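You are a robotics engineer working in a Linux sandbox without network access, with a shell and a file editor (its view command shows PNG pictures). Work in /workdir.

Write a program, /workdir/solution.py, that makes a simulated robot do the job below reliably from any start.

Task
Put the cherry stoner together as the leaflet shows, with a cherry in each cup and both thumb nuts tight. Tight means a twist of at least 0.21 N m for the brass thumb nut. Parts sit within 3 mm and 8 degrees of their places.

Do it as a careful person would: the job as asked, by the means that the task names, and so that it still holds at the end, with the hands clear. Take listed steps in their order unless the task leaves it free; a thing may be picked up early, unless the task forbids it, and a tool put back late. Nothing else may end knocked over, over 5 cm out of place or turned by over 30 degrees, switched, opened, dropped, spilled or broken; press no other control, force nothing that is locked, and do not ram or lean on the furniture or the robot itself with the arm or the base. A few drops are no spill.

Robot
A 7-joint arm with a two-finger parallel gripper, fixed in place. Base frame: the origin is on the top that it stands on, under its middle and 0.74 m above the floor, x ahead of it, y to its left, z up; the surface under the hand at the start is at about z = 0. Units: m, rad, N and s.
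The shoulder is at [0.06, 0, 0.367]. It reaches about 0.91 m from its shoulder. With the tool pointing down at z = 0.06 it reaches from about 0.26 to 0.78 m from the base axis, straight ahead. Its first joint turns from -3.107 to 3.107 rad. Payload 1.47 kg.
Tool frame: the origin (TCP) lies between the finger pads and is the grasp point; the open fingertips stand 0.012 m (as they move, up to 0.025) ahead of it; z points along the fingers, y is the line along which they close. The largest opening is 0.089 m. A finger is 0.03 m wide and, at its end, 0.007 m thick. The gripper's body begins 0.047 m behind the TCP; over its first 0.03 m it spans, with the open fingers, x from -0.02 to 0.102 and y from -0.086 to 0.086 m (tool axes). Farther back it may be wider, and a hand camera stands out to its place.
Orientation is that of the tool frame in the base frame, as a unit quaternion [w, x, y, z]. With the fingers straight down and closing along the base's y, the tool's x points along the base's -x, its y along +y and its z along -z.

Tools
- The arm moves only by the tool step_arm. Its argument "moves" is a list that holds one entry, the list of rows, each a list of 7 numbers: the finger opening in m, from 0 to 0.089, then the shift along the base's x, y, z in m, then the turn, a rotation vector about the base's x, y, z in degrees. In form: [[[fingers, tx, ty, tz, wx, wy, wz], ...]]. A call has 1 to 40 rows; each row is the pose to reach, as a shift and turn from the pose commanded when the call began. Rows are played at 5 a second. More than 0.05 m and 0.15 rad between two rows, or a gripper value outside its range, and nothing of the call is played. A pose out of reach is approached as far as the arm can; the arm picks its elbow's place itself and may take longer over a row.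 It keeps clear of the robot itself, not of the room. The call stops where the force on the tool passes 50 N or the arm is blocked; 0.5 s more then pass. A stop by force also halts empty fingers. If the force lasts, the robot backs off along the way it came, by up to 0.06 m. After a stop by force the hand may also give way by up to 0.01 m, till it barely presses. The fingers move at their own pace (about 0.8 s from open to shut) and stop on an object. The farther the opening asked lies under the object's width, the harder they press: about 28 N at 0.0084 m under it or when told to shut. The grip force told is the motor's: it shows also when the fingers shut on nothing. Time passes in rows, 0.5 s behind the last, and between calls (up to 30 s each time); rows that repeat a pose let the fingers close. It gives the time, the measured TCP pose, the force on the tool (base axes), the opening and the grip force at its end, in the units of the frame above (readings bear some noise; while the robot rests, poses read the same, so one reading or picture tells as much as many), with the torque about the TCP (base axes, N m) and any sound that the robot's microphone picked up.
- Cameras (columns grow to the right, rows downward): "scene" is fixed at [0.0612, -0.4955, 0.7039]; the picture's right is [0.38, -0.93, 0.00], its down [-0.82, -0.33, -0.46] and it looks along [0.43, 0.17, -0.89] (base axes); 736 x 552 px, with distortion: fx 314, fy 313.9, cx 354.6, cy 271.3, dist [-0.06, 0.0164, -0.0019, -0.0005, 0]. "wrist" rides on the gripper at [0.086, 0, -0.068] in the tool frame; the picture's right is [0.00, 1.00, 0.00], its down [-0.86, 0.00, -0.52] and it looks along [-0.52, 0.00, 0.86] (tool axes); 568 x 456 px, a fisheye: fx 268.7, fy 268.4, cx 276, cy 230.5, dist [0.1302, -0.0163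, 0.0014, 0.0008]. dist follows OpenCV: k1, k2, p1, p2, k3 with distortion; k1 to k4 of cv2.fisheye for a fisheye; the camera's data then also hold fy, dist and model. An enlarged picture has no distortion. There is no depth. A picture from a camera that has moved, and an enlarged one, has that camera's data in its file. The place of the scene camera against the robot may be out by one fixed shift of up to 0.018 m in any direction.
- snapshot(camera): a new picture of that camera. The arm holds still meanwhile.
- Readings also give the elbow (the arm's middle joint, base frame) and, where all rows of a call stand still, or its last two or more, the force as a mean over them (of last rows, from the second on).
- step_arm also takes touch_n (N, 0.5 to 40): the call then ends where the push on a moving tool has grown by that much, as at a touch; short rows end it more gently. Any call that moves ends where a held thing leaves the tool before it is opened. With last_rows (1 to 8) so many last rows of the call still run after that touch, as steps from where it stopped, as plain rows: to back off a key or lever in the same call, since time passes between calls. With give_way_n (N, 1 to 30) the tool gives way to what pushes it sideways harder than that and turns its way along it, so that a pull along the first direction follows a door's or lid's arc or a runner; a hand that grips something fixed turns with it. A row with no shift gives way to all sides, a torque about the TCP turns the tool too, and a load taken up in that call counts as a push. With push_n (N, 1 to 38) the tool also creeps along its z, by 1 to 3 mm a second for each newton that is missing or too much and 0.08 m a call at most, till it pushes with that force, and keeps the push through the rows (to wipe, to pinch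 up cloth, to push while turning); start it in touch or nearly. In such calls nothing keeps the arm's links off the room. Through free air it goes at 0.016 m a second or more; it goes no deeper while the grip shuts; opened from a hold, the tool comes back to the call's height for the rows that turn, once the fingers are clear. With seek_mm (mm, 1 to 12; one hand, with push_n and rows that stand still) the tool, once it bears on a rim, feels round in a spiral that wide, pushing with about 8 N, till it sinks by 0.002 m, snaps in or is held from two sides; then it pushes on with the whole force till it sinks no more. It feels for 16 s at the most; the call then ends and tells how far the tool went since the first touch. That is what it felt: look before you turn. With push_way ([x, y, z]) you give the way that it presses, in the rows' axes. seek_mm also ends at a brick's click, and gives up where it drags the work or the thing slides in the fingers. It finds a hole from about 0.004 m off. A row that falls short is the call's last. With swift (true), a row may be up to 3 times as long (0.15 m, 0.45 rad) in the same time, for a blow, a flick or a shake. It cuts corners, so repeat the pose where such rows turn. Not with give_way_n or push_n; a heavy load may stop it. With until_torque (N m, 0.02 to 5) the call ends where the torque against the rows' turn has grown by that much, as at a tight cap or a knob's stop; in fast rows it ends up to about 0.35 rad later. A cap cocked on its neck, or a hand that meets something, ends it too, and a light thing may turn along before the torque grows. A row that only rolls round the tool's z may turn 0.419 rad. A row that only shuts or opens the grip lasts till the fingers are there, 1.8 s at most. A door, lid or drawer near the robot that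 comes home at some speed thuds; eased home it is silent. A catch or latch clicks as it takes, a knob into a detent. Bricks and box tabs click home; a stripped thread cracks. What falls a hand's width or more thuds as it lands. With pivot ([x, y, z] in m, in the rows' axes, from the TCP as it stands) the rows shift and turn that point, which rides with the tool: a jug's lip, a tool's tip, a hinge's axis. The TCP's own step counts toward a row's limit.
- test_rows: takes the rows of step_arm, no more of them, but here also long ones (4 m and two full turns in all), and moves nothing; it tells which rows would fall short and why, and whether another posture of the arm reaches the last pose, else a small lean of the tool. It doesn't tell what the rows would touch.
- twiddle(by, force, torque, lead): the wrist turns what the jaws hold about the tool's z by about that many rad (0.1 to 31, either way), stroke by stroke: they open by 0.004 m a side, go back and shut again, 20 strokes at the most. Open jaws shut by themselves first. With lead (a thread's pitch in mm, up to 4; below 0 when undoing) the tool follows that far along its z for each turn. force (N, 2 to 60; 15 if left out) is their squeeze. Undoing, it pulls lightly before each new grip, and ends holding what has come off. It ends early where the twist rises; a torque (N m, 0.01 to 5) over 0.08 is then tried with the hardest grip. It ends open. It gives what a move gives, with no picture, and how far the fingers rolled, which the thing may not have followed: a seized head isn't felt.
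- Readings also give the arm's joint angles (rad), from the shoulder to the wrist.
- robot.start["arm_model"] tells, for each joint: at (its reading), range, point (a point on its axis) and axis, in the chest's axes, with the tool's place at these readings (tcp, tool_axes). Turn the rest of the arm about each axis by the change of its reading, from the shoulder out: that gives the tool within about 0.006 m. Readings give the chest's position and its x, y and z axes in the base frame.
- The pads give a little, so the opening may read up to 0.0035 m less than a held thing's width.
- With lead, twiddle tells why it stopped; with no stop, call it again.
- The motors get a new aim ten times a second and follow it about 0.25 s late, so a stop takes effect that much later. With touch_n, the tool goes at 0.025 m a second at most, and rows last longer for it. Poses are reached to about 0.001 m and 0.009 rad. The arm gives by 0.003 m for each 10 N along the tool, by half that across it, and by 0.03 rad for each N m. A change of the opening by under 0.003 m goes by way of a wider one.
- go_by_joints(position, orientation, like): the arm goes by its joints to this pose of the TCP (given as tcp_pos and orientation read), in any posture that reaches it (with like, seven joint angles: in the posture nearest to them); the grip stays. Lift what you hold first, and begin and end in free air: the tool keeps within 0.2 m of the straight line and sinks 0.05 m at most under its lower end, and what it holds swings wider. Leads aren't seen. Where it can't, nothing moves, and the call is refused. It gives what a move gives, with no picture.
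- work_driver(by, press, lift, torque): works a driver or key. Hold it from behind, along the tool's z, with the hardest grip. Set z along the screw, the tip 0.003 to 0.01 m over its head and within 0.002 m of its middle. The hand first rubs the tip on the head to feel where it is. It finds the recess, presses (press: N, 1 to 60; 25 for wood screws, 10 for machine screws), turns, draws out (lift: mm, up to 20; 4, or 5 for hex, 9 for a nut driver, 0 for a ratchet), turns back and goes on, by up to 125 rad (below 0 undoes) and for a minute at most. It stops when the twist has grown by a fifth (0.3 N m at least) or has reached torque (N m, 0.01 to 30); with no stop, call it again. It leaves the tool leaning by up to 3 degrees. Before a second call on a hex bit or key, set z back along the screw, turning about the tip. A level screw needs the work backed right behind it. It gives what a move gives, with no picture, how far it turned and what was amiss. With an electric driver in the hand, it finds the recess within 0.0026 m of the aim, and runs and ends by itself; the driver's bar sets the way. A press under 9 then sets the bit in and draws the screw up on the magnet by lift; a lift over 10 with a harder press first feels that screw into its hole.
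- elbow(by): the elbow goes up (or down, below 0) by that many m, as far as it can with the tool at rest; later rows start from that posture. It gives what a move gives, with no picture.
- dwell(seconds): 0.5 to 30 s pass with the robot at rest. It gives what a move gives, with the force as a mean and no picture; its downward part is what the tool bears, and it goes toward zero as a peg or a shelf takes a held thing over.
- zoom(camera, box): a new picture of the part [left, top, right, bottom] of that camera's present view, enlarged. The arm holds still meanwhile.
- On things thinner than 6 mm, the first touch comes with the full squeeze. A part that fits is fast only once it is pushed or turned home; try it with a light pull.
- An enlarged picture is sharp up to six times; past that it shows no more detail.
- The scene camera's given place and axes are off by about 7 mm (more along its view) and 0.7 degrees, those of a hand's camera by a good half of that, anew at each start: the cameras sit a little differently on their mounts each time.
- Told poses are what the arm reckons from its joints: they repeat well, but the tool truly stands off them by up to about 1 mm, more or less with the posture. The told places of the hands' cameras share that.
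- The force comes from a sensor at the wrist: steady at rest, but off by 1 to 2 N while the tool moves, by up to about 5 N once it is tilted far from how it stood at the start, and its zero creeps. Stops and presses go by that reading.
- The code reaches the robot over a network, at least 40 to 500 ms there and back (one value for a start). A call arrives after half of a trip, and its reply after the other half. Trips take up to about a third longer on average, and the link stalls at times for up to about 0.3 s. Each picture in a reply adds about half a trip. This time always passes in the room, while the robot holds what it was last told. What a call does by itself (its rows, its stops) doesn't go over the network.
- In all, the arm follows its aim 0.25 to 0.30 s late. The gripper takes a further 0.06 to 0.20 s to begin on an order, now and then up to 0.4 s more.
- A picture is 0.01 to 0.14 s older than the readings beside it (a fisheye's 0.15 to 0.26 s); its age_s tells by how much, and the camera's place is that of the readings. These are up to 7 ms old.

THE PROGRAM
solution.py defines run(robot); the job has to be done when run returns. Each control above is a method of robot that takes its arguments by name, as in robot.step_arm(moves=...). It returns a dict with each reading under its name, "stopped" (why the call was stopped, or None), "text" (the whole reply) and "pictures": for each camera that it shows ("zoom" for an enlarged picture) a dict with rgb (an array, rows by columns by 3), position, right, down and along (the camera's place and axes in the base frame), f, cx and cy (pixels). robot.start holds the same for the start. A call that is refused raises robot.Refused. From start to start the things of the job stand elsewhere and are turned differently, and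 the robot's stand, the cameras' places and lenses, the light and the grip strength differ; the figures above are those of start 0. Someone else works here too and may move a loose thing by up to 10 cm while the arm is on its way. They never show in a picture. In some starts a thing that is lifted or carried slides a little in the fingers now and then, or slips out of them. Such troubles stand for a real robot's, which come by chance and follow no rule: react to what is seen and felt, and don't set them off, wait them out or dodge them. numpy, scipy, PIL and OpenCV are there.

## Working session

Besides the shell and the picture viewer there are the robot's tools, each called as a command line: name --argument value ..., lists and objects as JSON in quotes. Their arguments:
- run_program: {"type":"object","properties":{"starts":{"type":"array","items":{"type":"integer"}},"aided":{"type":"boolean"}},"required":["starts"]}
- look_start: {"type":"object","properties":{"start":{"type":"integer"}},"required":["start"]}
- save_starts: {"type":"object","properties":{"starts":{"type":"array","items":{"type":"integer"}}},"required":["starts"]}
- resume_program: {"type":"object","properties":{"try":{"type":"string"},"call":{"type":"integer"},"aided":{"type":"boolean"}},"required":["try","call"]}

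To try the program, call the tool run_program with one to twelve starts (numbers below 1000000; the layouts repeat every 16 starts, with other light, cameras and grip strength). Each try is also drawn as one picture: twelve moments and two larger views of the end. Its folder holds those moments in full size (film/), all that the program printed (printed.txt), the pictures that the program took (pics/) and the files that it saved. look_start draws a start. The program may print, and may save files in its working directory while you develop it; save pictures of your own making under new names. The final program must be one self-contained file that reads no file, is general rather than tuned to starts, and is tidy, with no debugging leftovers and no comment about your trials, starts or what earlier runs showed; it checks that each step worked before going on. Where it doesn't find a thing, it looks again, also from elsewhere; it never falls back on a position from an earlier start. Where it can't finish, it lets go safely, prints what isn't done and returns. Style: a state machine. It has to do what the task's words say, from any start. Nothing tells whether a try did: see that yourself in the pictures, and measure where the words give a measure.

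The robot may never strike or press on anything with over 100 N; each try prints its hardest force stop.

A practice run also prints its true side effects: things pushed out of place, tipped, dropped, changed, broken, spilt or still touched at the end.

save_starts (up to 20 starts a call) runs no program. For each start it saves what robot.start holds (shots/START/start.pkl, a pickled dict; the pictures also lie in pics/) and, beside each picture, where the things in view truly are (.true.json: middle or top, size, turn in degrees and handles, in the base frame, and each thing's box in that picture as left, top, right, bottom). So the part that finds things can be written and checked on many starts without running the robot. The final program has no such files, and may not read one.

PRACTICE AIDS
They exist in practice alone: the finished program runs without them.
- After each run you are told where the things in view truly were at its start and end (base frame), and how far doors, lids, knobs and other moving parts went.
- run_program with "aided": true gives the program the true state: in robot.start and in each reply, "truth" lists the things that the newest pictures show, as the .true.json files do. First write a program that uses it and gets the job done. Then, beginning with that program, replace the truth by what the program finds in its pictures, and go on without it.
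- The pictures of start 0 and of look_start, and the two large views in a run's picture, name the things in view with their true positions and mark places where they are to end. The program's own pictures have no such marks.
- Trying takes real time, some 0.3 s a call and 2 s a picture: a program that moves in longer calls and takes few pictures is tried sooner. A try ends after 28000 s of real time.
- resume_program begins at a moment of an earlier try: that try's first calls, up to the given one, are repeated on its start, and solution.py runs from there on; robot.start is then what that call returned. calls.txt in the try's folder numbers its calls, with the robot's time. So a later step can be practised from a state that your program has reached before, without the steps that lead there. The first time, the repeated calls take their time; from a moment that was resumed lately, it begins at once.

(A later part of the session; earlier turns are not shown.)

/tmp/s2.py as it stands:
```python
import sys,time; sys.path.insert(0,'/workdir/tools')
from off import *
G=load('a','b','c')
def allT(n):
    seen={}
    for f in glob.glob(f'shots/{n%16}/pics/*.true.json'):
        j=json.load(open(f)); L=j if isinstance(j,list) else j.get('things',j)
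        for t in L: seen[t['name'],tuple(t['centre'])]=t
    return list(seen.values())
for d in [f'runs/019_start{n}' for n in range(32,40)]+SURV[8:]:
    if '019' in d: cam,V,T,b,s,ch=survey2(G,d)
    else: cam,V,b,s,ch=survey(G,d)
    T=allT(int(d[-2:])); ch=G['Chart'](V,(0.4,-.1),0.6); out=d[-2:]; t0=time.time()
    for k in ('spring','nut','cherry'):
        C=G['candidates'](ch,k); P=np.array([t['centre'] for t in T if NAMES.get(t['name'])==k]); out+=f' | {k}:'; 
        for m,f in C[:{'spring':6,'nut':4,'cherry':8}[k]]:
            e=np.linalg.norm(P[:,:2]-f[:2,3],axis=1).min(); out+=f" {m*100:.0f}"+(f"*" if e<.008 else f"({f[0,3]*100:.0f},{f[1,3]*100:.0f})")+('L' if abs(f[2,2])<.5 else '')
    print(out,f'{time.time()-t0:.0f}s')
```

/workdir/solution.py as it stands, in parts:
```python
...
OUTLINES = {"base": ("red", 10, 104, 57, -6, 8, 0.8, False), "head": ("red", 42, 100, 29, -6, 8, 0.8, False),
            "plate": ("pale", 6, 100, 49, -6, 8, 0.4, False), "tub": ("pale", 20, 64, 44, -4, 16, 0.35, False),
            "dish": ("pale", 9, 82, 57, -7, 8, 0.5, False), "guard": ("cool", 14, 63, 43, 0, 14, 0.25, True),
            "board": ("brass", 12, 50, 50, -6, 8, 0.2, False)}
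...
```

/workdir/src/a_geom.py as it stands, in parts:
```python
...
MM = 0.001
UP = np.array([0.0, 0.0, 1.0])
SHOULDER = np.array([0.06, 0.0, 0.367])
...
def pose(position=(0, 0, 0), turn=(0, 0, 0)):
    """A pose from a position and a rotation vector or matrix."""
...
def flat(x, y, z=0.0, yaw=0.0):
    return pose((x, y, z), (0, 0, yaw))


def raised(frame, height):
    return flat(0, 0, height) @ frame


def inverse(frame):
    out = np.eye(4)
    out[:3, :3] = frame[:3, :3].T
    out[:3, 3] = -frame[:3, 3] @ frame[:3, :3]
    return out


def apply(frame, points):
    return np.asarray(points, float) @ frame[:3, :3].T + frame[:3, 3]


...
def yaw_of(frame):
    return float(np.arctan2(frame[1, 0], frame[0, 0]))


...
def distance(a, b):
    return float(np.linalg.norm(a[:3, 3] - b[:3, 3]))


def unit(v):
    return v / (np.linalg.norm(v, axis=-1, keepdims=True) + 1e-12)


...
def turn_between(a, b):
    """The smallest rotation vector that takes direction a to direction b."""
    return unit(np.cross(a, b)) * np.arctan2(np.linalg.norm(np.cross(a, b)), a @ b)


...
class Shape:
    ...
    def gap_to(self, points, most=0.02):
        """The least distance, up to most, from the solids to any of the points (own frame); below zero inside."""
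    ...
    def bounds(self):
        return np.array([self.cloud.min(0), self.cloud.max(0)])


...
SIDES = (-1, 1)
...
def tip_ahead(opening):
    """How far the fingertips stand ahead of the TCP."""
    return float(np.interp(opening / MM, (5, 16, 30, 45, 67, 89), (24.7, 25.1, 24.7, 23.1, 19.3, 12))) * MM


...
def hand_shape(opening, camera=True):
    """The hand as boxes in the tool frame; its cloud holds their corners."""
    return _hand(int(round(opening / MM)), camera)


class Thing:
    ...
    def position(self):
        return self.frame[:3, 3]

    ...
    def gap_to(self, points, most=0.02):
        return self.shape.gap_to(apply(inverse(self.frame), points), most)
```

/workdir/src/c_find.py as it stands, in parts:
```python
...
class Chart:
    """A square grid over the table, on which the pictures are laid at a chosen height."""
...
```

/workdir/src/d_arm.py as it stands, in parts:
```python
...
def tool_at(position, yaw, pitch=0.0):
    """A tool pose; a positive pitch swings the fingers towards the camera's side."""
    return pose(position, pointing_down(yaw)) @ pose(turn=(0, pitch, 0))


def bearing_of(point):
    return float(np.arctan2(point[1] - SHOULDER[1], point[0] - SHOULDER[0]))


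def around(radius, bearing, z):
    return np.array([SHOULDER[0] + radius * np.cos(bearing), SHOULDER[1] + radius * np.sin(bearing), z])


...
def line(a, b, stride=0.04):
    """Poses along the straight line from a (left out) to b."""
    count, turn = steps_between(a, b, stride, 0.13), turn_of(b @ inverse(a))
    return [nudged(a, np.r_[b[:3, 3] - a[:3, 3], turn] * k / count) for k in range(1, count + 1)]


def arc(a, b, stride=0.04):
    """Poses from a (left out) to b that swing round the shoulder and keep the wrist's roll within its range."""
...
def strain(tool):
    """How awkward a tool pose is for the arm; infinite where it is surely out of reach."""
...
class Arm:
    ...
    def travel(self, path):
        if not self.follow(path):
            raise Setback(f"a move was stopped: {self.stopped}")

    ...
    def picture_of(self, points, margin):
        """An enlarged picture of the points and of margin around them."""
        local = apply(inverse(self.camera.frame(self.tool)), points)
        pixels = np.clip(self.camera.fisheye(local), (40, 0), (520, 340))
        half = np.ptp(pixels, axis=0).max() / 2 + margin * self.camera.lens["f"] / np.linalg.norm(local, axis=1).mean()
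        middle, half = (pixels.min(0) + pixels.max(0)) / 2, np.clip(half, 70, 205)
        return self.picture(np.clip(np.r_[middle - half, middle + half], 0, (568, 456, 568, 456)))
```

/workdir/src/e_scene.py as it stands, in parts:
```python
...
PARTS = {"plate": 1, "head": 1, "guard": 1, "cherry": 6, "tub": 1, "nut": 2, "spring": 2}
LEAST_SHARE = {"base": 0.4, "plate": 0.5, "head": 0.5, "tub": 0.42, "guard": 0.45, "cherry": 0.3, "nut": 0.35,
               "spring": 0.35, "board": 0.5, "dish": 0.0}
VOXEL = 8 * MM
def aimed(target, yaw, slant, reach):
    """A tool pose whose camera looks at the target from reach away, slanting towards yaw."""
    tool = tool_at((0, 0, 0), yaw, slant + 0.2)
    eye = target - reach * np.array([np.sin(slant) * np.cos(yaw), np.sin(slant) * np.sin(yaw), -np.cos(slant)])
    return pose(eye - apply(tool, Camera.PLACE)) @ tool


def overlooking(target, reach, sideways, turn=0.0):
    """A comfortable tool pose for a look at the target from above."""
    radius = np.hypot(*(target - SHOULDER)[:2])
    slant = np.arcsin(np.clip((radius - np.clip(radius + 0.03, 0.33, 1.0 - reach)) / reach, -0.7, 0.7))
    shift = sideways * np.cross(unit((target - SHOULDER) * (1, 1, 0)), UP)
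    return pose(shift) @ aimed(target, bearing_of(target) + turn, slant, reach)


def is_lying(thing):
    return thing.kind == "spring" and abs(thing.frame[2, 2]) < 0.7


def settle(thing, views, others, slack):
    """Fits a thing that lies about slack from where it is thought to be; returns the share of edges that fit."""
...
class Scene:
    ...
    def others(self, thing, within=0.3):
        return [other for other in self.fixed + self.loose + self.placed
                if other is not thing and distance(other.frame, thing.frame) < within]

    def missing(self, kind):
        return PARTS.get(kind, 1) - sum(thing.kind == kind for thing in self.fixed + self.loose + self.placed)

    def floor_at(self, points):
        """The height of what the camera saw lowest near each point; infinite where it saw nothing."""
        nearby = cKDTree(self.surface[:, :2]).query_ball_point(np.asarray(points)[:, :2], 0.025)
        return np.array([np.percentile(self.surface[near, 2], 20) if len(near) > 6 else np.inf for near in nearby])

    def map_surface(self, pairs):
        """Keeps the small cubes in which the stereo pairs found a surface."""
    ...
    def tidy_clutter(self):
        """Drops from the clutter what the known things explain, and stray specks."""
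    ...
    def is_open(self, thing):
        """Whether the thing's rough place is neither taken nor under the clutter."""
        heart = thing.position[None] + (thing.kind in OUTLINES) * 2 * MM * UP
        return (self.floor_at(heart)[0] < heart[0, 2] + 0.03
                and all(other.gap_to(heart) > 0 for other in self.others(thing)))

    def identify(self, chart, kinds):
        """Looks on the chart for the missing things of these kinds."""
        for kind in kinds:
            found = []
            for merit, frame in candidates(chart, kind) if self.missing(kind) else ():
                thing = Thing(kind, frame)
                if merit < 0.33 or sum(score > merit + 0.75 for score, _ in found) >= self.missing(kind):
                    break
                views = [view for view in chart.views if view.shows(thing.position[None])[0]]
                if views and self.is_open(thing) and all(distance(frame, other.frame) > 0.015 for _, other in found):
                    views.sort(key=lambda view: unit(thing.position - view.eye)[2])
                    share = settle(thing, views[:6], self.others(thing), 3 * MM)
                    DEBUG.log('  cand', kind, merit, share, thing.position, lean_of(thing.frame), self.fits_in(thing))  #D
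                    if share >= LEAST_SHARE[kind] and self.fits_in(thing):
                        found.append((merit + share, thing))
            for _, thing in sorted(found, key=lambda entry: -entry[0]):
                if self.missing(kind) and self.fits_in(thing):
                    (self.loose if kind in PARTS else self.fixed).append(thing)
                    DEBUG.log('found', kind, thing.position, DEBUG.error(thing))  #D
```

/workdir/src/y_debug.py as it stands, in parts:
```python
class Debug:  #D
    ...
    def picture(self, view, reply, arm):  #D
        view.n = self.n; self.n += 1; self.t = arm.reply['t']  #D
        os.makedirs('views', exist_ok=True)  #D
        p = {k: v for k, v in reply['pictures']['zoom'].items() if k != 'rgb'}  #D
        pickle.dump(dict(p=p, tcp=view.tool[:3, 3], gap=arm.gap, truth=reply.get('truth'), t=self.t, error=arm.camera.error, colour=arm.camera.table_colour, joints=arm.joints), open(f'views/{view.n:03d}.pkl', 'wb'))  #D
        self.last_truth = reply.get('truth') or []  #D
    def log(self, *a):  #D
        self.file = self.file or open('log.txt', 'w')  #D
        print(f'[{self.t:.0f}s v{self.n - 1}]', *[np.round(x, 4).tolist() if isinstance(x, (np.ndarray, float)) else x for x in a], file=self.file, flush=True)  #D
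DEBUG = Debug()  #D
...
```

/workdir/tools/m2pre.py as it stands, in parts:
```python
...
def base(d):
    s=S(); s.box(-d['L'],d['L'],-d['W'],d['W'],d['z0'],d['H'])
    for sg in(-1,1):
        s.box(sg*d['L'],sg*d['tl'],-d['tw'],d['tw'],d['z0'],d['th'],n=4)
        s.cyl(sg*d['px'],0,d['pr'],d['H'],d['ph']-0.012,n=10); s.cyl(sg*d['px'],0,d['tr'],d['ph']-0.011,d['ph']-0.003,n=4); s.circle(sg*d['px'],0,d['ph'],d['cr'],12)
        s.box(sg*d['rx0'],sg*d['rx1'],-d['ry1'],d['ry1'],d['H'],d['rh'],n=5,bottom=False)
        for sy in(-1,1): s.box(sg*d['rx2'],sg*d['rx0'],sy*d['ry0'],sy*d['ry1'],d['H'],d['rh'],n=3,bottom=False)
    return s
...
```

```bash
cd /workdir; python - <<'E'
s=open('src/e_scene.py').read()
a=s.index('        heart = thing.position[None]'); b=s.index('    def identify')
s=s[:a]+'''        foot = thing.position[None] + 2 * MM * UP
        if thing.kind in OUTLINES:
            return self.floor_at(foot)[0] < 0.06 and all(other.gap_to(foot) > 0 for other in self.others(thing))
        return self.floor_at(foot)[0] < (0.022 if distance(thing.frame, self.base.frame) > 0.17 else 0.2)

'''+s[b:]
s+='''
    def survey(self, wide):
        """Takes stereo pairs over the work area and looks for whatever is missing."""
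        arm, views, ahead = self.arm, [], bearing_of(self.base.position)
        inner, outer = ((0.45, -0.1, -0.65, -1.2), (-1.15, -0.72, -0.3, 0.07, 0.44))
        if wide:
            inner, outer = (1.1, 0.7, 0.2, -0.4, -0.95, -1.5, -1.9), (-1.5, -0.95, -0.5, -0.1, 0.27, 0.65, 1.0)
        for radius, slant, turns, way in ((0.29, -0.08, inner, 1), (0.64, 0.21, outer, -1)):
            for turn in turns:
                near = 0.1 * (way < 0 and turn < -0.6)
                station = aimed(around(radius - near, ahead + turn, 0), ahead + turn, slant, 0.49)
                for side in SIDES:
                    self.move_to(station @ pose((0, side * way * 0.025, 0)))
                    views.append(arm.picture((126, 0, 426, 300)))
        if not len(self.surface):
            arm.camera.table_colour = np.median(np.concatenate([view.image[::4, ::4].reshape(-1, 3) for view in views]), 0)
        self.map_surface(zip(views[::2], views[1::2]))
        self.identify(Chart(views, around(0.22, ahead, 0), 0.66), ("dish", "board", *PARTS))
        self.tidy_clutter()

    def search_near(self, place):
        """Looks from several sides round a place for the missing things."""
        views, place = [], place * (1, 1, 0)
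        for sideways in (-0.11, 0.11):
            for outward in (-0.06, 0.06)[::int(np.sign(sideways))]:
                target = place + outward * unit((place - SHOULDER) * (1, 1, 0))
                self.move_to(overlooking(target, 0.38, sideways))
                views.append(self.arm.picture_of(place[None], 0.19))
        for thing in [thing for thing in self.loose if np.linalg.norm(thing.position - place) < 0.15]:
            if self.refit(thing, views, 1.5 * MM) < LEAST_SHARE[thing.kind]:
                self.loose.remove(thing)
        self.identify(Chart(views, place, 0.25), PARTS)
        self.tidy_clutter()

    def refit(self, thing, views, slack):
        share = settle(thing, views, self.others(thing), slack)
        DEBUG.log('  fit', thing.kind, share, thing.position, DEBUG.error(thing))  #D
        return share

    def look_at(self, points):
        """Two close pictures of some points, from either side."""
        views, middle = [], (points.min(0) + points.max(0)) / 2
        stations = [overlooking(middle * (1, 1, 0.6), 0.36, sideways) for sideways in (-0.075, 0.075)]
        for station in sorted(stations, key=lambda station: distance(station, self.arm.tool)):
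            self.move_to(station)
            views.append(self.arm.picture_of(points, 0.03))
        return views

    def move_to(self, goal, held=None):
        """Takes the hand, and what it holds, to a free pose."""
        for leg in Room(self, held).route(self.arm.tool, goal, self.arm.opening):
            self.arm.travel(leg)
'''
open('src/e_scene.py','w').write(s)
E
cat > src/f_plan.py <<'E'


# ---------------------------------------------------------------- grips and paths

# finger openings (mm): on the way in, as read when holding, asked for to hold, on letting go
FINGERS = {"tub": (24, 2.7, 0, 12), "guard": (24, 2.7, 0, 9), "plate": (32, 23, 0, 32), "head": (74, 58, 30, 70),
           "nut": (42, 30, 18, 40), "spring": (28, 15, 9, 24), "cherry": (33, 22, 20.3, 30)}
PAD = 15.5 * MM
TOUCHING = 0.8 * MM


def fingers(kind):
    return np.array(FINGERS[kind]) * MM


class Held:
    """A thing in the hand, with its pose in the tool frame."""

    def __init__(self, thing, hold):
        self.thing, self.hold = thing, hold


def grips(thing):
    """Tool poses that hold the thing, each with a cost."""
    frame, all_round = thing.frame, np.arange(24) * np.pi / 12
    if thing.kind in ("tub", "guard"):
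        z, sinks = (30, (16,)) if thing.kind == "tub" else (24, (8, 12))
        spots = [((x, 42.7 * side, z), (0, np.pi), abs(x) / 50) for x in (-24, 0, 24) for side in SIDES]
        spots += [((62.7 * side, 0, z), (np.pi / 2, -np.pi / 2), 0.4) for side in SIDES]
        pitches = (0, 12, -12, 24, -24, 36, -36)
    elif thing.kind == "plate":
        spots, sinks, pitches = [((0, 0, 10), (np.pi / 2, -np.pi / 2), 0)], (3,), (0,)
    elif thing.kind == "head":
        spots, sinks, pitches = [((0, 0, 40), (0, np.pi), 0)], (12, 7), (0, 12, -12, 24, -24)
    elif is_lying(thing):
        frame = flat(*thing.position, np.arctan2(frame[1, 2], frame[0, 2]))
        spots = [((x, 0, 0), (0, np.pi), 0.3 * (x == 0)) for x in (-13, 0, 13)]
        sinks, pitches = (5.5,), (0, 20, -20, 45, 55)
    else:
        z, sinks = {"spring": (15, (11,)), "nut": (2.5, (7.5, 4.5)), "cherry": (0, (7, 4.5))}[thing.kind]
        up = UP if thing.kind == "cherry" else frame[:3, 2] * np.sign(frame[2, 2])
        heading = np.arctan2(up[1], up[0]) if up[2] < 0.995 else bearing_of(thing.position)
        frame = pose(thing.position, turn_between(UP, up)) @ flat(0, 0, 0, heading)
        spots, pitches = [((0, 0, z), all_round, 0)], (0, 15, -15, 25, -25, 35, -35)
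    ahead = tip_ahead(fingers(thing.kind)[1])
    for (spot, yaws, cost), pitch, sink in itertools.product(spots, np.radians(pitches), np.array(sinks) * MM):
        inset = min(PAD, sink / (2 * abs(np.sin(pitch)) + 1e-9))
        depth = (sink - inset * abs(np.sin(pitch))) / np.cos(pitch)
        for yaw in yaws:
            tool = tool_at(np.array(spot) * MM, yaw, pitch) @ pose((np.sign(pitch) * (PAD - inset), 0, depth - ahead))
            yield frame @ tool, cost + 2 * abs(pitch) + 150 * (max(sinks) * MM - sink)


def placings(held, frame):
    """Tool poses that put the held thing at a frame, in every way that its symmetry allows."""
    kind, hold = held.thing.kind, held.hold
    if kind == "cherry":
        hold = pose(hold[:3, 3], (np.pi, 0, 0))
    yaws = (0, np.pi) if kind in OUTLINES else np.arange(24) * np.pi / 12
    tools = [frame @ flat(0, 0, 0, yaw) @ pose(turn=(flip, 0, 0)) @ inverse(hold)
             for yaw in yaws for flip in ((0, np.pi) if kind == "spring" else (0,))]
    return [tool for tool in tools if tool[2, 2] < -0.6]


def backed(tool, length):
    return tool @ pose((0, 0, -length))


class Room:
    """The obstacles for the hand and what it holds."""

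    def __init__(self, scene, held=None, without=()):
        self.scene, self.held = scene, held
        things = scene.fixed + scene.loose + scene.placed
        self.known = np.vstack([thing.cloud for thing in things if thing not in without and not (held and thing is held.thing)])

    def _near(self, shape, frames, most):
        """The least gap between a shape at these frames and the obstacles; clutter counts as a little larger."""
        corners = np.array([apply(frame, list(itertools.product(*shape.bounds.T))) for frame in frames])
        floor = min(apply(frame, shape.cloud)[:, 2].min() for frame in frames)
        low, high = corners.min((0, 1)) - most, corners.max((0, 1)) + most
        gap = most if floor > 0.5 * MM else floor - 0.5 * MM
        for points, swell in ((self.known, 0), (self.scene.clutter, VOXEL)):
            points = points[np.all((points > low - swell) & (points < high + swell), 1)]
            points = points[points[:, 2] > floor - max(swell, TOUCHING, 0.5 * (most - 0.008))]
            for frame in frames if len(points) else ():
                gap = min(gap, shape.gap_to(apply(inverse(frame), points), most + swell) - swell)
                if gap < -4 * MM:
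                    return gap
        return gap

    def hand_gap(self, path, opening, most=0.008):
        return self._near(hand_shape(opening), path, most)

    def load_gap(self, path, most=0.008):
        return self._near(self.held.thing.shape, [tool @ self.held.hold for tool in path], most) if self.held else most

    def route(self, start, goal, opening):
        """Legs between two free poses: up, round the shoulder and down, no higher than is needed."""
        for height in np.arange(min(start[2, 3], goal[2, 3]), 0.42, 0.015):
            over_start, over_goal = (raised(tool, max(0, height - tool[2, 3])) for tool in (start, goal))
            across = [over_start] + arc(over_start, over_goal, 0.015)
            if self.hand_gap(across, opening, 0.03) > 0.014 and self.load_gap(across, 0.03) > 0.012:
                break
        stride = 0.025 if self.held else 0.04
        legs = [(line, start, over_start), (arc, over_start, over_goal), (line, over_goal, goal)]
        return [way(a, b, stride) for way, a, b in legs if not np.allclose(a, b)]

    def way_out(self, tool, opening):
        """Poses that take the hand and its load clear of what stands round them."""
        sideways = [reach * np.array([np.cos(k * np.pi / 6), np.sin(k * np.pi / 6), 0])
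                    for reach in (0.025, 0.05, 0.08) for k in range(12)]
        ways = [[raised(tool, 0.05)], [backed(tool, 0.07)]]
        ways += [[raised(tool, 0.003), pose(shift) @ raised(tool, 0.003), pose(shift) @ raised(tool, 0.05)] for shift in sideways]
        least = [min(gap, 2 * MM) - 1.2 * MM for gap in (self.hand_gap([tool], opening), self.load_gap([tool]))]
        for way in ways:
            path = [step for a, b in zip([tool] + way, way) for step in line(a, b, 0.006)]
            path += line(way[-1], raised(way[-1], 0.04), 0.01)
            if self.hand_gap(path, opening) >= least[0] and self.load_gap(path) >= least[1]:
                return way
        return ways[0]

    def approach_cost(self, tool, opening, back=None):
        """The cost of coming to a pose, along the fingers or straight down, from the free space above."""
        start = backed(tool, back) if back else tool
        gap = self.hand_gap([tool], opening)
        if gap > TOUCHING:
            gap = min(gap, self.hand_gap(line(tool, start, 0.02) + line(start, raised(start, 0.1), 0.025), opening))
        return np.inf if gap <= TOUCHING else strain(tool) + ((0.008 - gap) / 0.005) ** 2

    def ranked(self, options, cost_of, most):
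        """The cheapest few of (least cost, option) pairs, as (cost, option); dearer ones are not worked out."""
        best = []
        for least, option in sorted((entry for entry in options if np.isfinite(entry[0])), key=lambda entry: entry[0]):
            if len(best) >= most and least >= best[most - 1][0]:
                break
            cost = least + cost_of(option)
            if np.isfinite(cost):
                best = sorted(best + [(cost, option)], key=lambda entry: entry[0])
        return best[:most]

    def best_placings(self, held, frame, most):
        opening = fingers(held.thing.kind)[3]
        return self.ranked([(strain(tool), tool) for tool in placings(held, frame)],
                           lambda tool: self.approach_cost(tool, opening) - strain(tool), most)

    def best_grips(self, thing, frame=None, most=12):
        """The best tool poses for picking the thing up; with a frame, only those that can also put it there."""
        known = {}

        def onward(tool):
            hold = inverse(tool) @ thing.frame
            if frame is None or thing.kind == "cherry":
                return 0
            if thing.kind == "nut" and (hold[2, 2] > -0.997 or abs(hold[0, 3]) > MM):
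                return np.inf
            key = tuple(np.round(np.r_[hold[:3, 3] * 100, np.abs(hold[:3, 2])], 2))
            if key not in known:
                known[key] = min([cost for cost, _ in self.best_placings(Held(thing, hold), frame, 1)] + [np.inf])
            return known[key]

        def cost_of(tool):
            cost = onward(tool)
            return cost + self.approach_cost(tool, fingers(thing.kind)[0], 0.06) - strain(tool) if cost < np.inf else cost

        return [tool for _, tool in self.ranked([(cost + strain(tool), tool) for tool, cost in grips(thing)], cost_of, most)]

    def free_spots(self, thing):
        """Frames, the nearest first, at which the thing can rest on open table away from the base."""
        scene, ahead = self.scene, bearing_of(self.scene.base.position)
        size = np.linalg.norm(np.ptp(thing.shape.bounds, axis=0)[:2]) / 2 + 0.01
        obstacles = cKDTree(np.vstack([self.known, scene.clutter])[:, :2])
        spots = np.array([around(radius, ahead + turn, 0) for radius in np.arange(0.3, 0.63, 0.03)
                          for turn in np.arange(-1.4, 1.3, 0.06)])
        room = obstacles.query(spots[:, :2])[0] - size
        costs = np.linalg.norm(spots - thing.position, axis=1) + 8 * np.maximum(0.09 - room, 0)
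        ring = [(size + 0.05) * np.array([np.cos(k * np.pi / 6), np.sin(k * np.pi / 6), 0]) for k in range(12)]
        rest = LYING if is_lying(thing) else flat(0, 0, -thing.shape.bounds[0, 2])
        for k in np.argsort(costs):
            if room[k] > 0.02 and scene.base.gap_to(spots[k:k + 1], 1) > size + 0.05 and np.all(scene.floor_at(spots[k] + ring) < 0.03):
                yield [flat(*spots[k], yaw_of(scene.base.frame) + turn) @ rest for turn in np.arange(4) * np.pi / 2]
E
python /tmp/s4.py "range(32,40)"
```

```text
32 22s {} 3050

33 23s {} 3143

34 24s {} 3782
found spring [0.526, -0.445, 0.027] ERR[403.6, -70.5, -10.3] lean 5.8/0
35 20s {} 3462

36 19s {} 3012

37 17s {} 2732

38 17s {} 3242

39 19s {} 3375
```

```bash
cd /workdir; wc -l src/*.py; tail -5 src/f_plan.py; cat runs/017_start5/printed.txt | tail -12 | cut -c1-330; ls runs/017_start5
```

```text
  324 src/a_geom.py
  186 src/b_view.py
  157 src/c_find.py
  161 src/d_arm.py
  169 src/e_scene.py
  181 src/f_plan.py
   20 src/y_debug.py
 1198 total
        ring = [(size + 0.05) * np.array([np.cos(k * np.pi / 6), np.sin(k * np.pi / 6), 0]) for k in range(12)]
        rest = LYING if is_lying(thing) else flat(0, 0, -thing.shape.bounds[0, 2])
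        for k in np.argsort(costs):
            if room[k] > 0.02 and scene.base.gap_to(spots[k:k + 1], 1) > size + 0.05 and np.all(scene.floor_at(spots[k] + ring) < 0.03):
                yield [flat(*spots[k], yaw_of(scene.base.frame) + turn) @ rest for turn in np.arange(4) * np.pi / 2]
in t 458.5 [ 352.  -223.9  125.1] F [0.1, -0.8, 0.5] T [0.11, -0.03, 0.0] gap 0.0156 13.2 stopped in row 17: the force on the tool changed by as much as was ask []
elbow [-0.63, 0.061, -0.356, 2.238, 0.028, 0.852, -1.002] [-0.63, 0.059, -0.356, 2.239, 0.028, 0.852, -0.998] 1.1 [ 0.5 -0.4  0.1]
head down t 473.8 [ 309.4 -374.7   55.9] F [-0.3, -0.9, -0.2] T [0.15, -0.04, 0.0] gap 0.0752 0.0  []
head shut t 475.3 [ 309.2 -374.6   55.9] F [-0.13, -0.79, 0.1] T [0.17, 0.09, -0.02] gap 0.058 23.8  []
head lifted t 479.5 [ 309.8 -375.7  239.8] F [-0.13, -0.88, -2.6] T [0.15, -0.01, -0.01] gap 0.058 24.0  []
elbow [-0.389, 0.026, -0.145, 2.278, 0.003, 0.84, -0.536] [-0.389, 0.024, -0.145, 2.279, 0.003, 0.84, -0.538] 1.0 [ 0.2 -0.8  0.3]
in t 490.0 [ 439.8 -224.1  148.2] F [-0.3, -0.9, -2.9] T [0.14, -0.01, 0.0] gap 0.058 24.0 stopped in row 10: the force on the tool changed by as much as was ask []
elbow [-0.771, 0.337, -0.206, 1.876, 0.084, 0.932, -2.587] [-0.77, 0.335, -0.208, 1.878, 0.082, 0.93, -2.583] 1.1 [-0.7  0.   0.2]
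nut down t 507.7 [ 373.5 -445.6   27.5] F [-0.4, -0.8, -0.6] T [0.13, -0.06, 0.0] gap 0.0444 0.0  []
nut shut t 509.3 [ 373.3 -445.3   27.8] F [-0.48, -0.91, 0.17] T [0.16, -0.04, -0.01] gap 0.03 24.0  []
nut lifted t 513.5 [ 373.9 -445.7  239.9] F [-0.35, -1.06, -0.78] T [0.18, -0.04, -0.01] gap 0.03 23.4  []
in t 524.9 [ 528.2 -224.6  162.9] F [-0.1, -1.8, 0.3] T [0.14, -0.05, -0.02] gap 0.0296 23.0 stopped in row 9: the force on the tool changed by as much as was aske []
calls.txt
film
film.png
pics
printed.txt
solution.py
```

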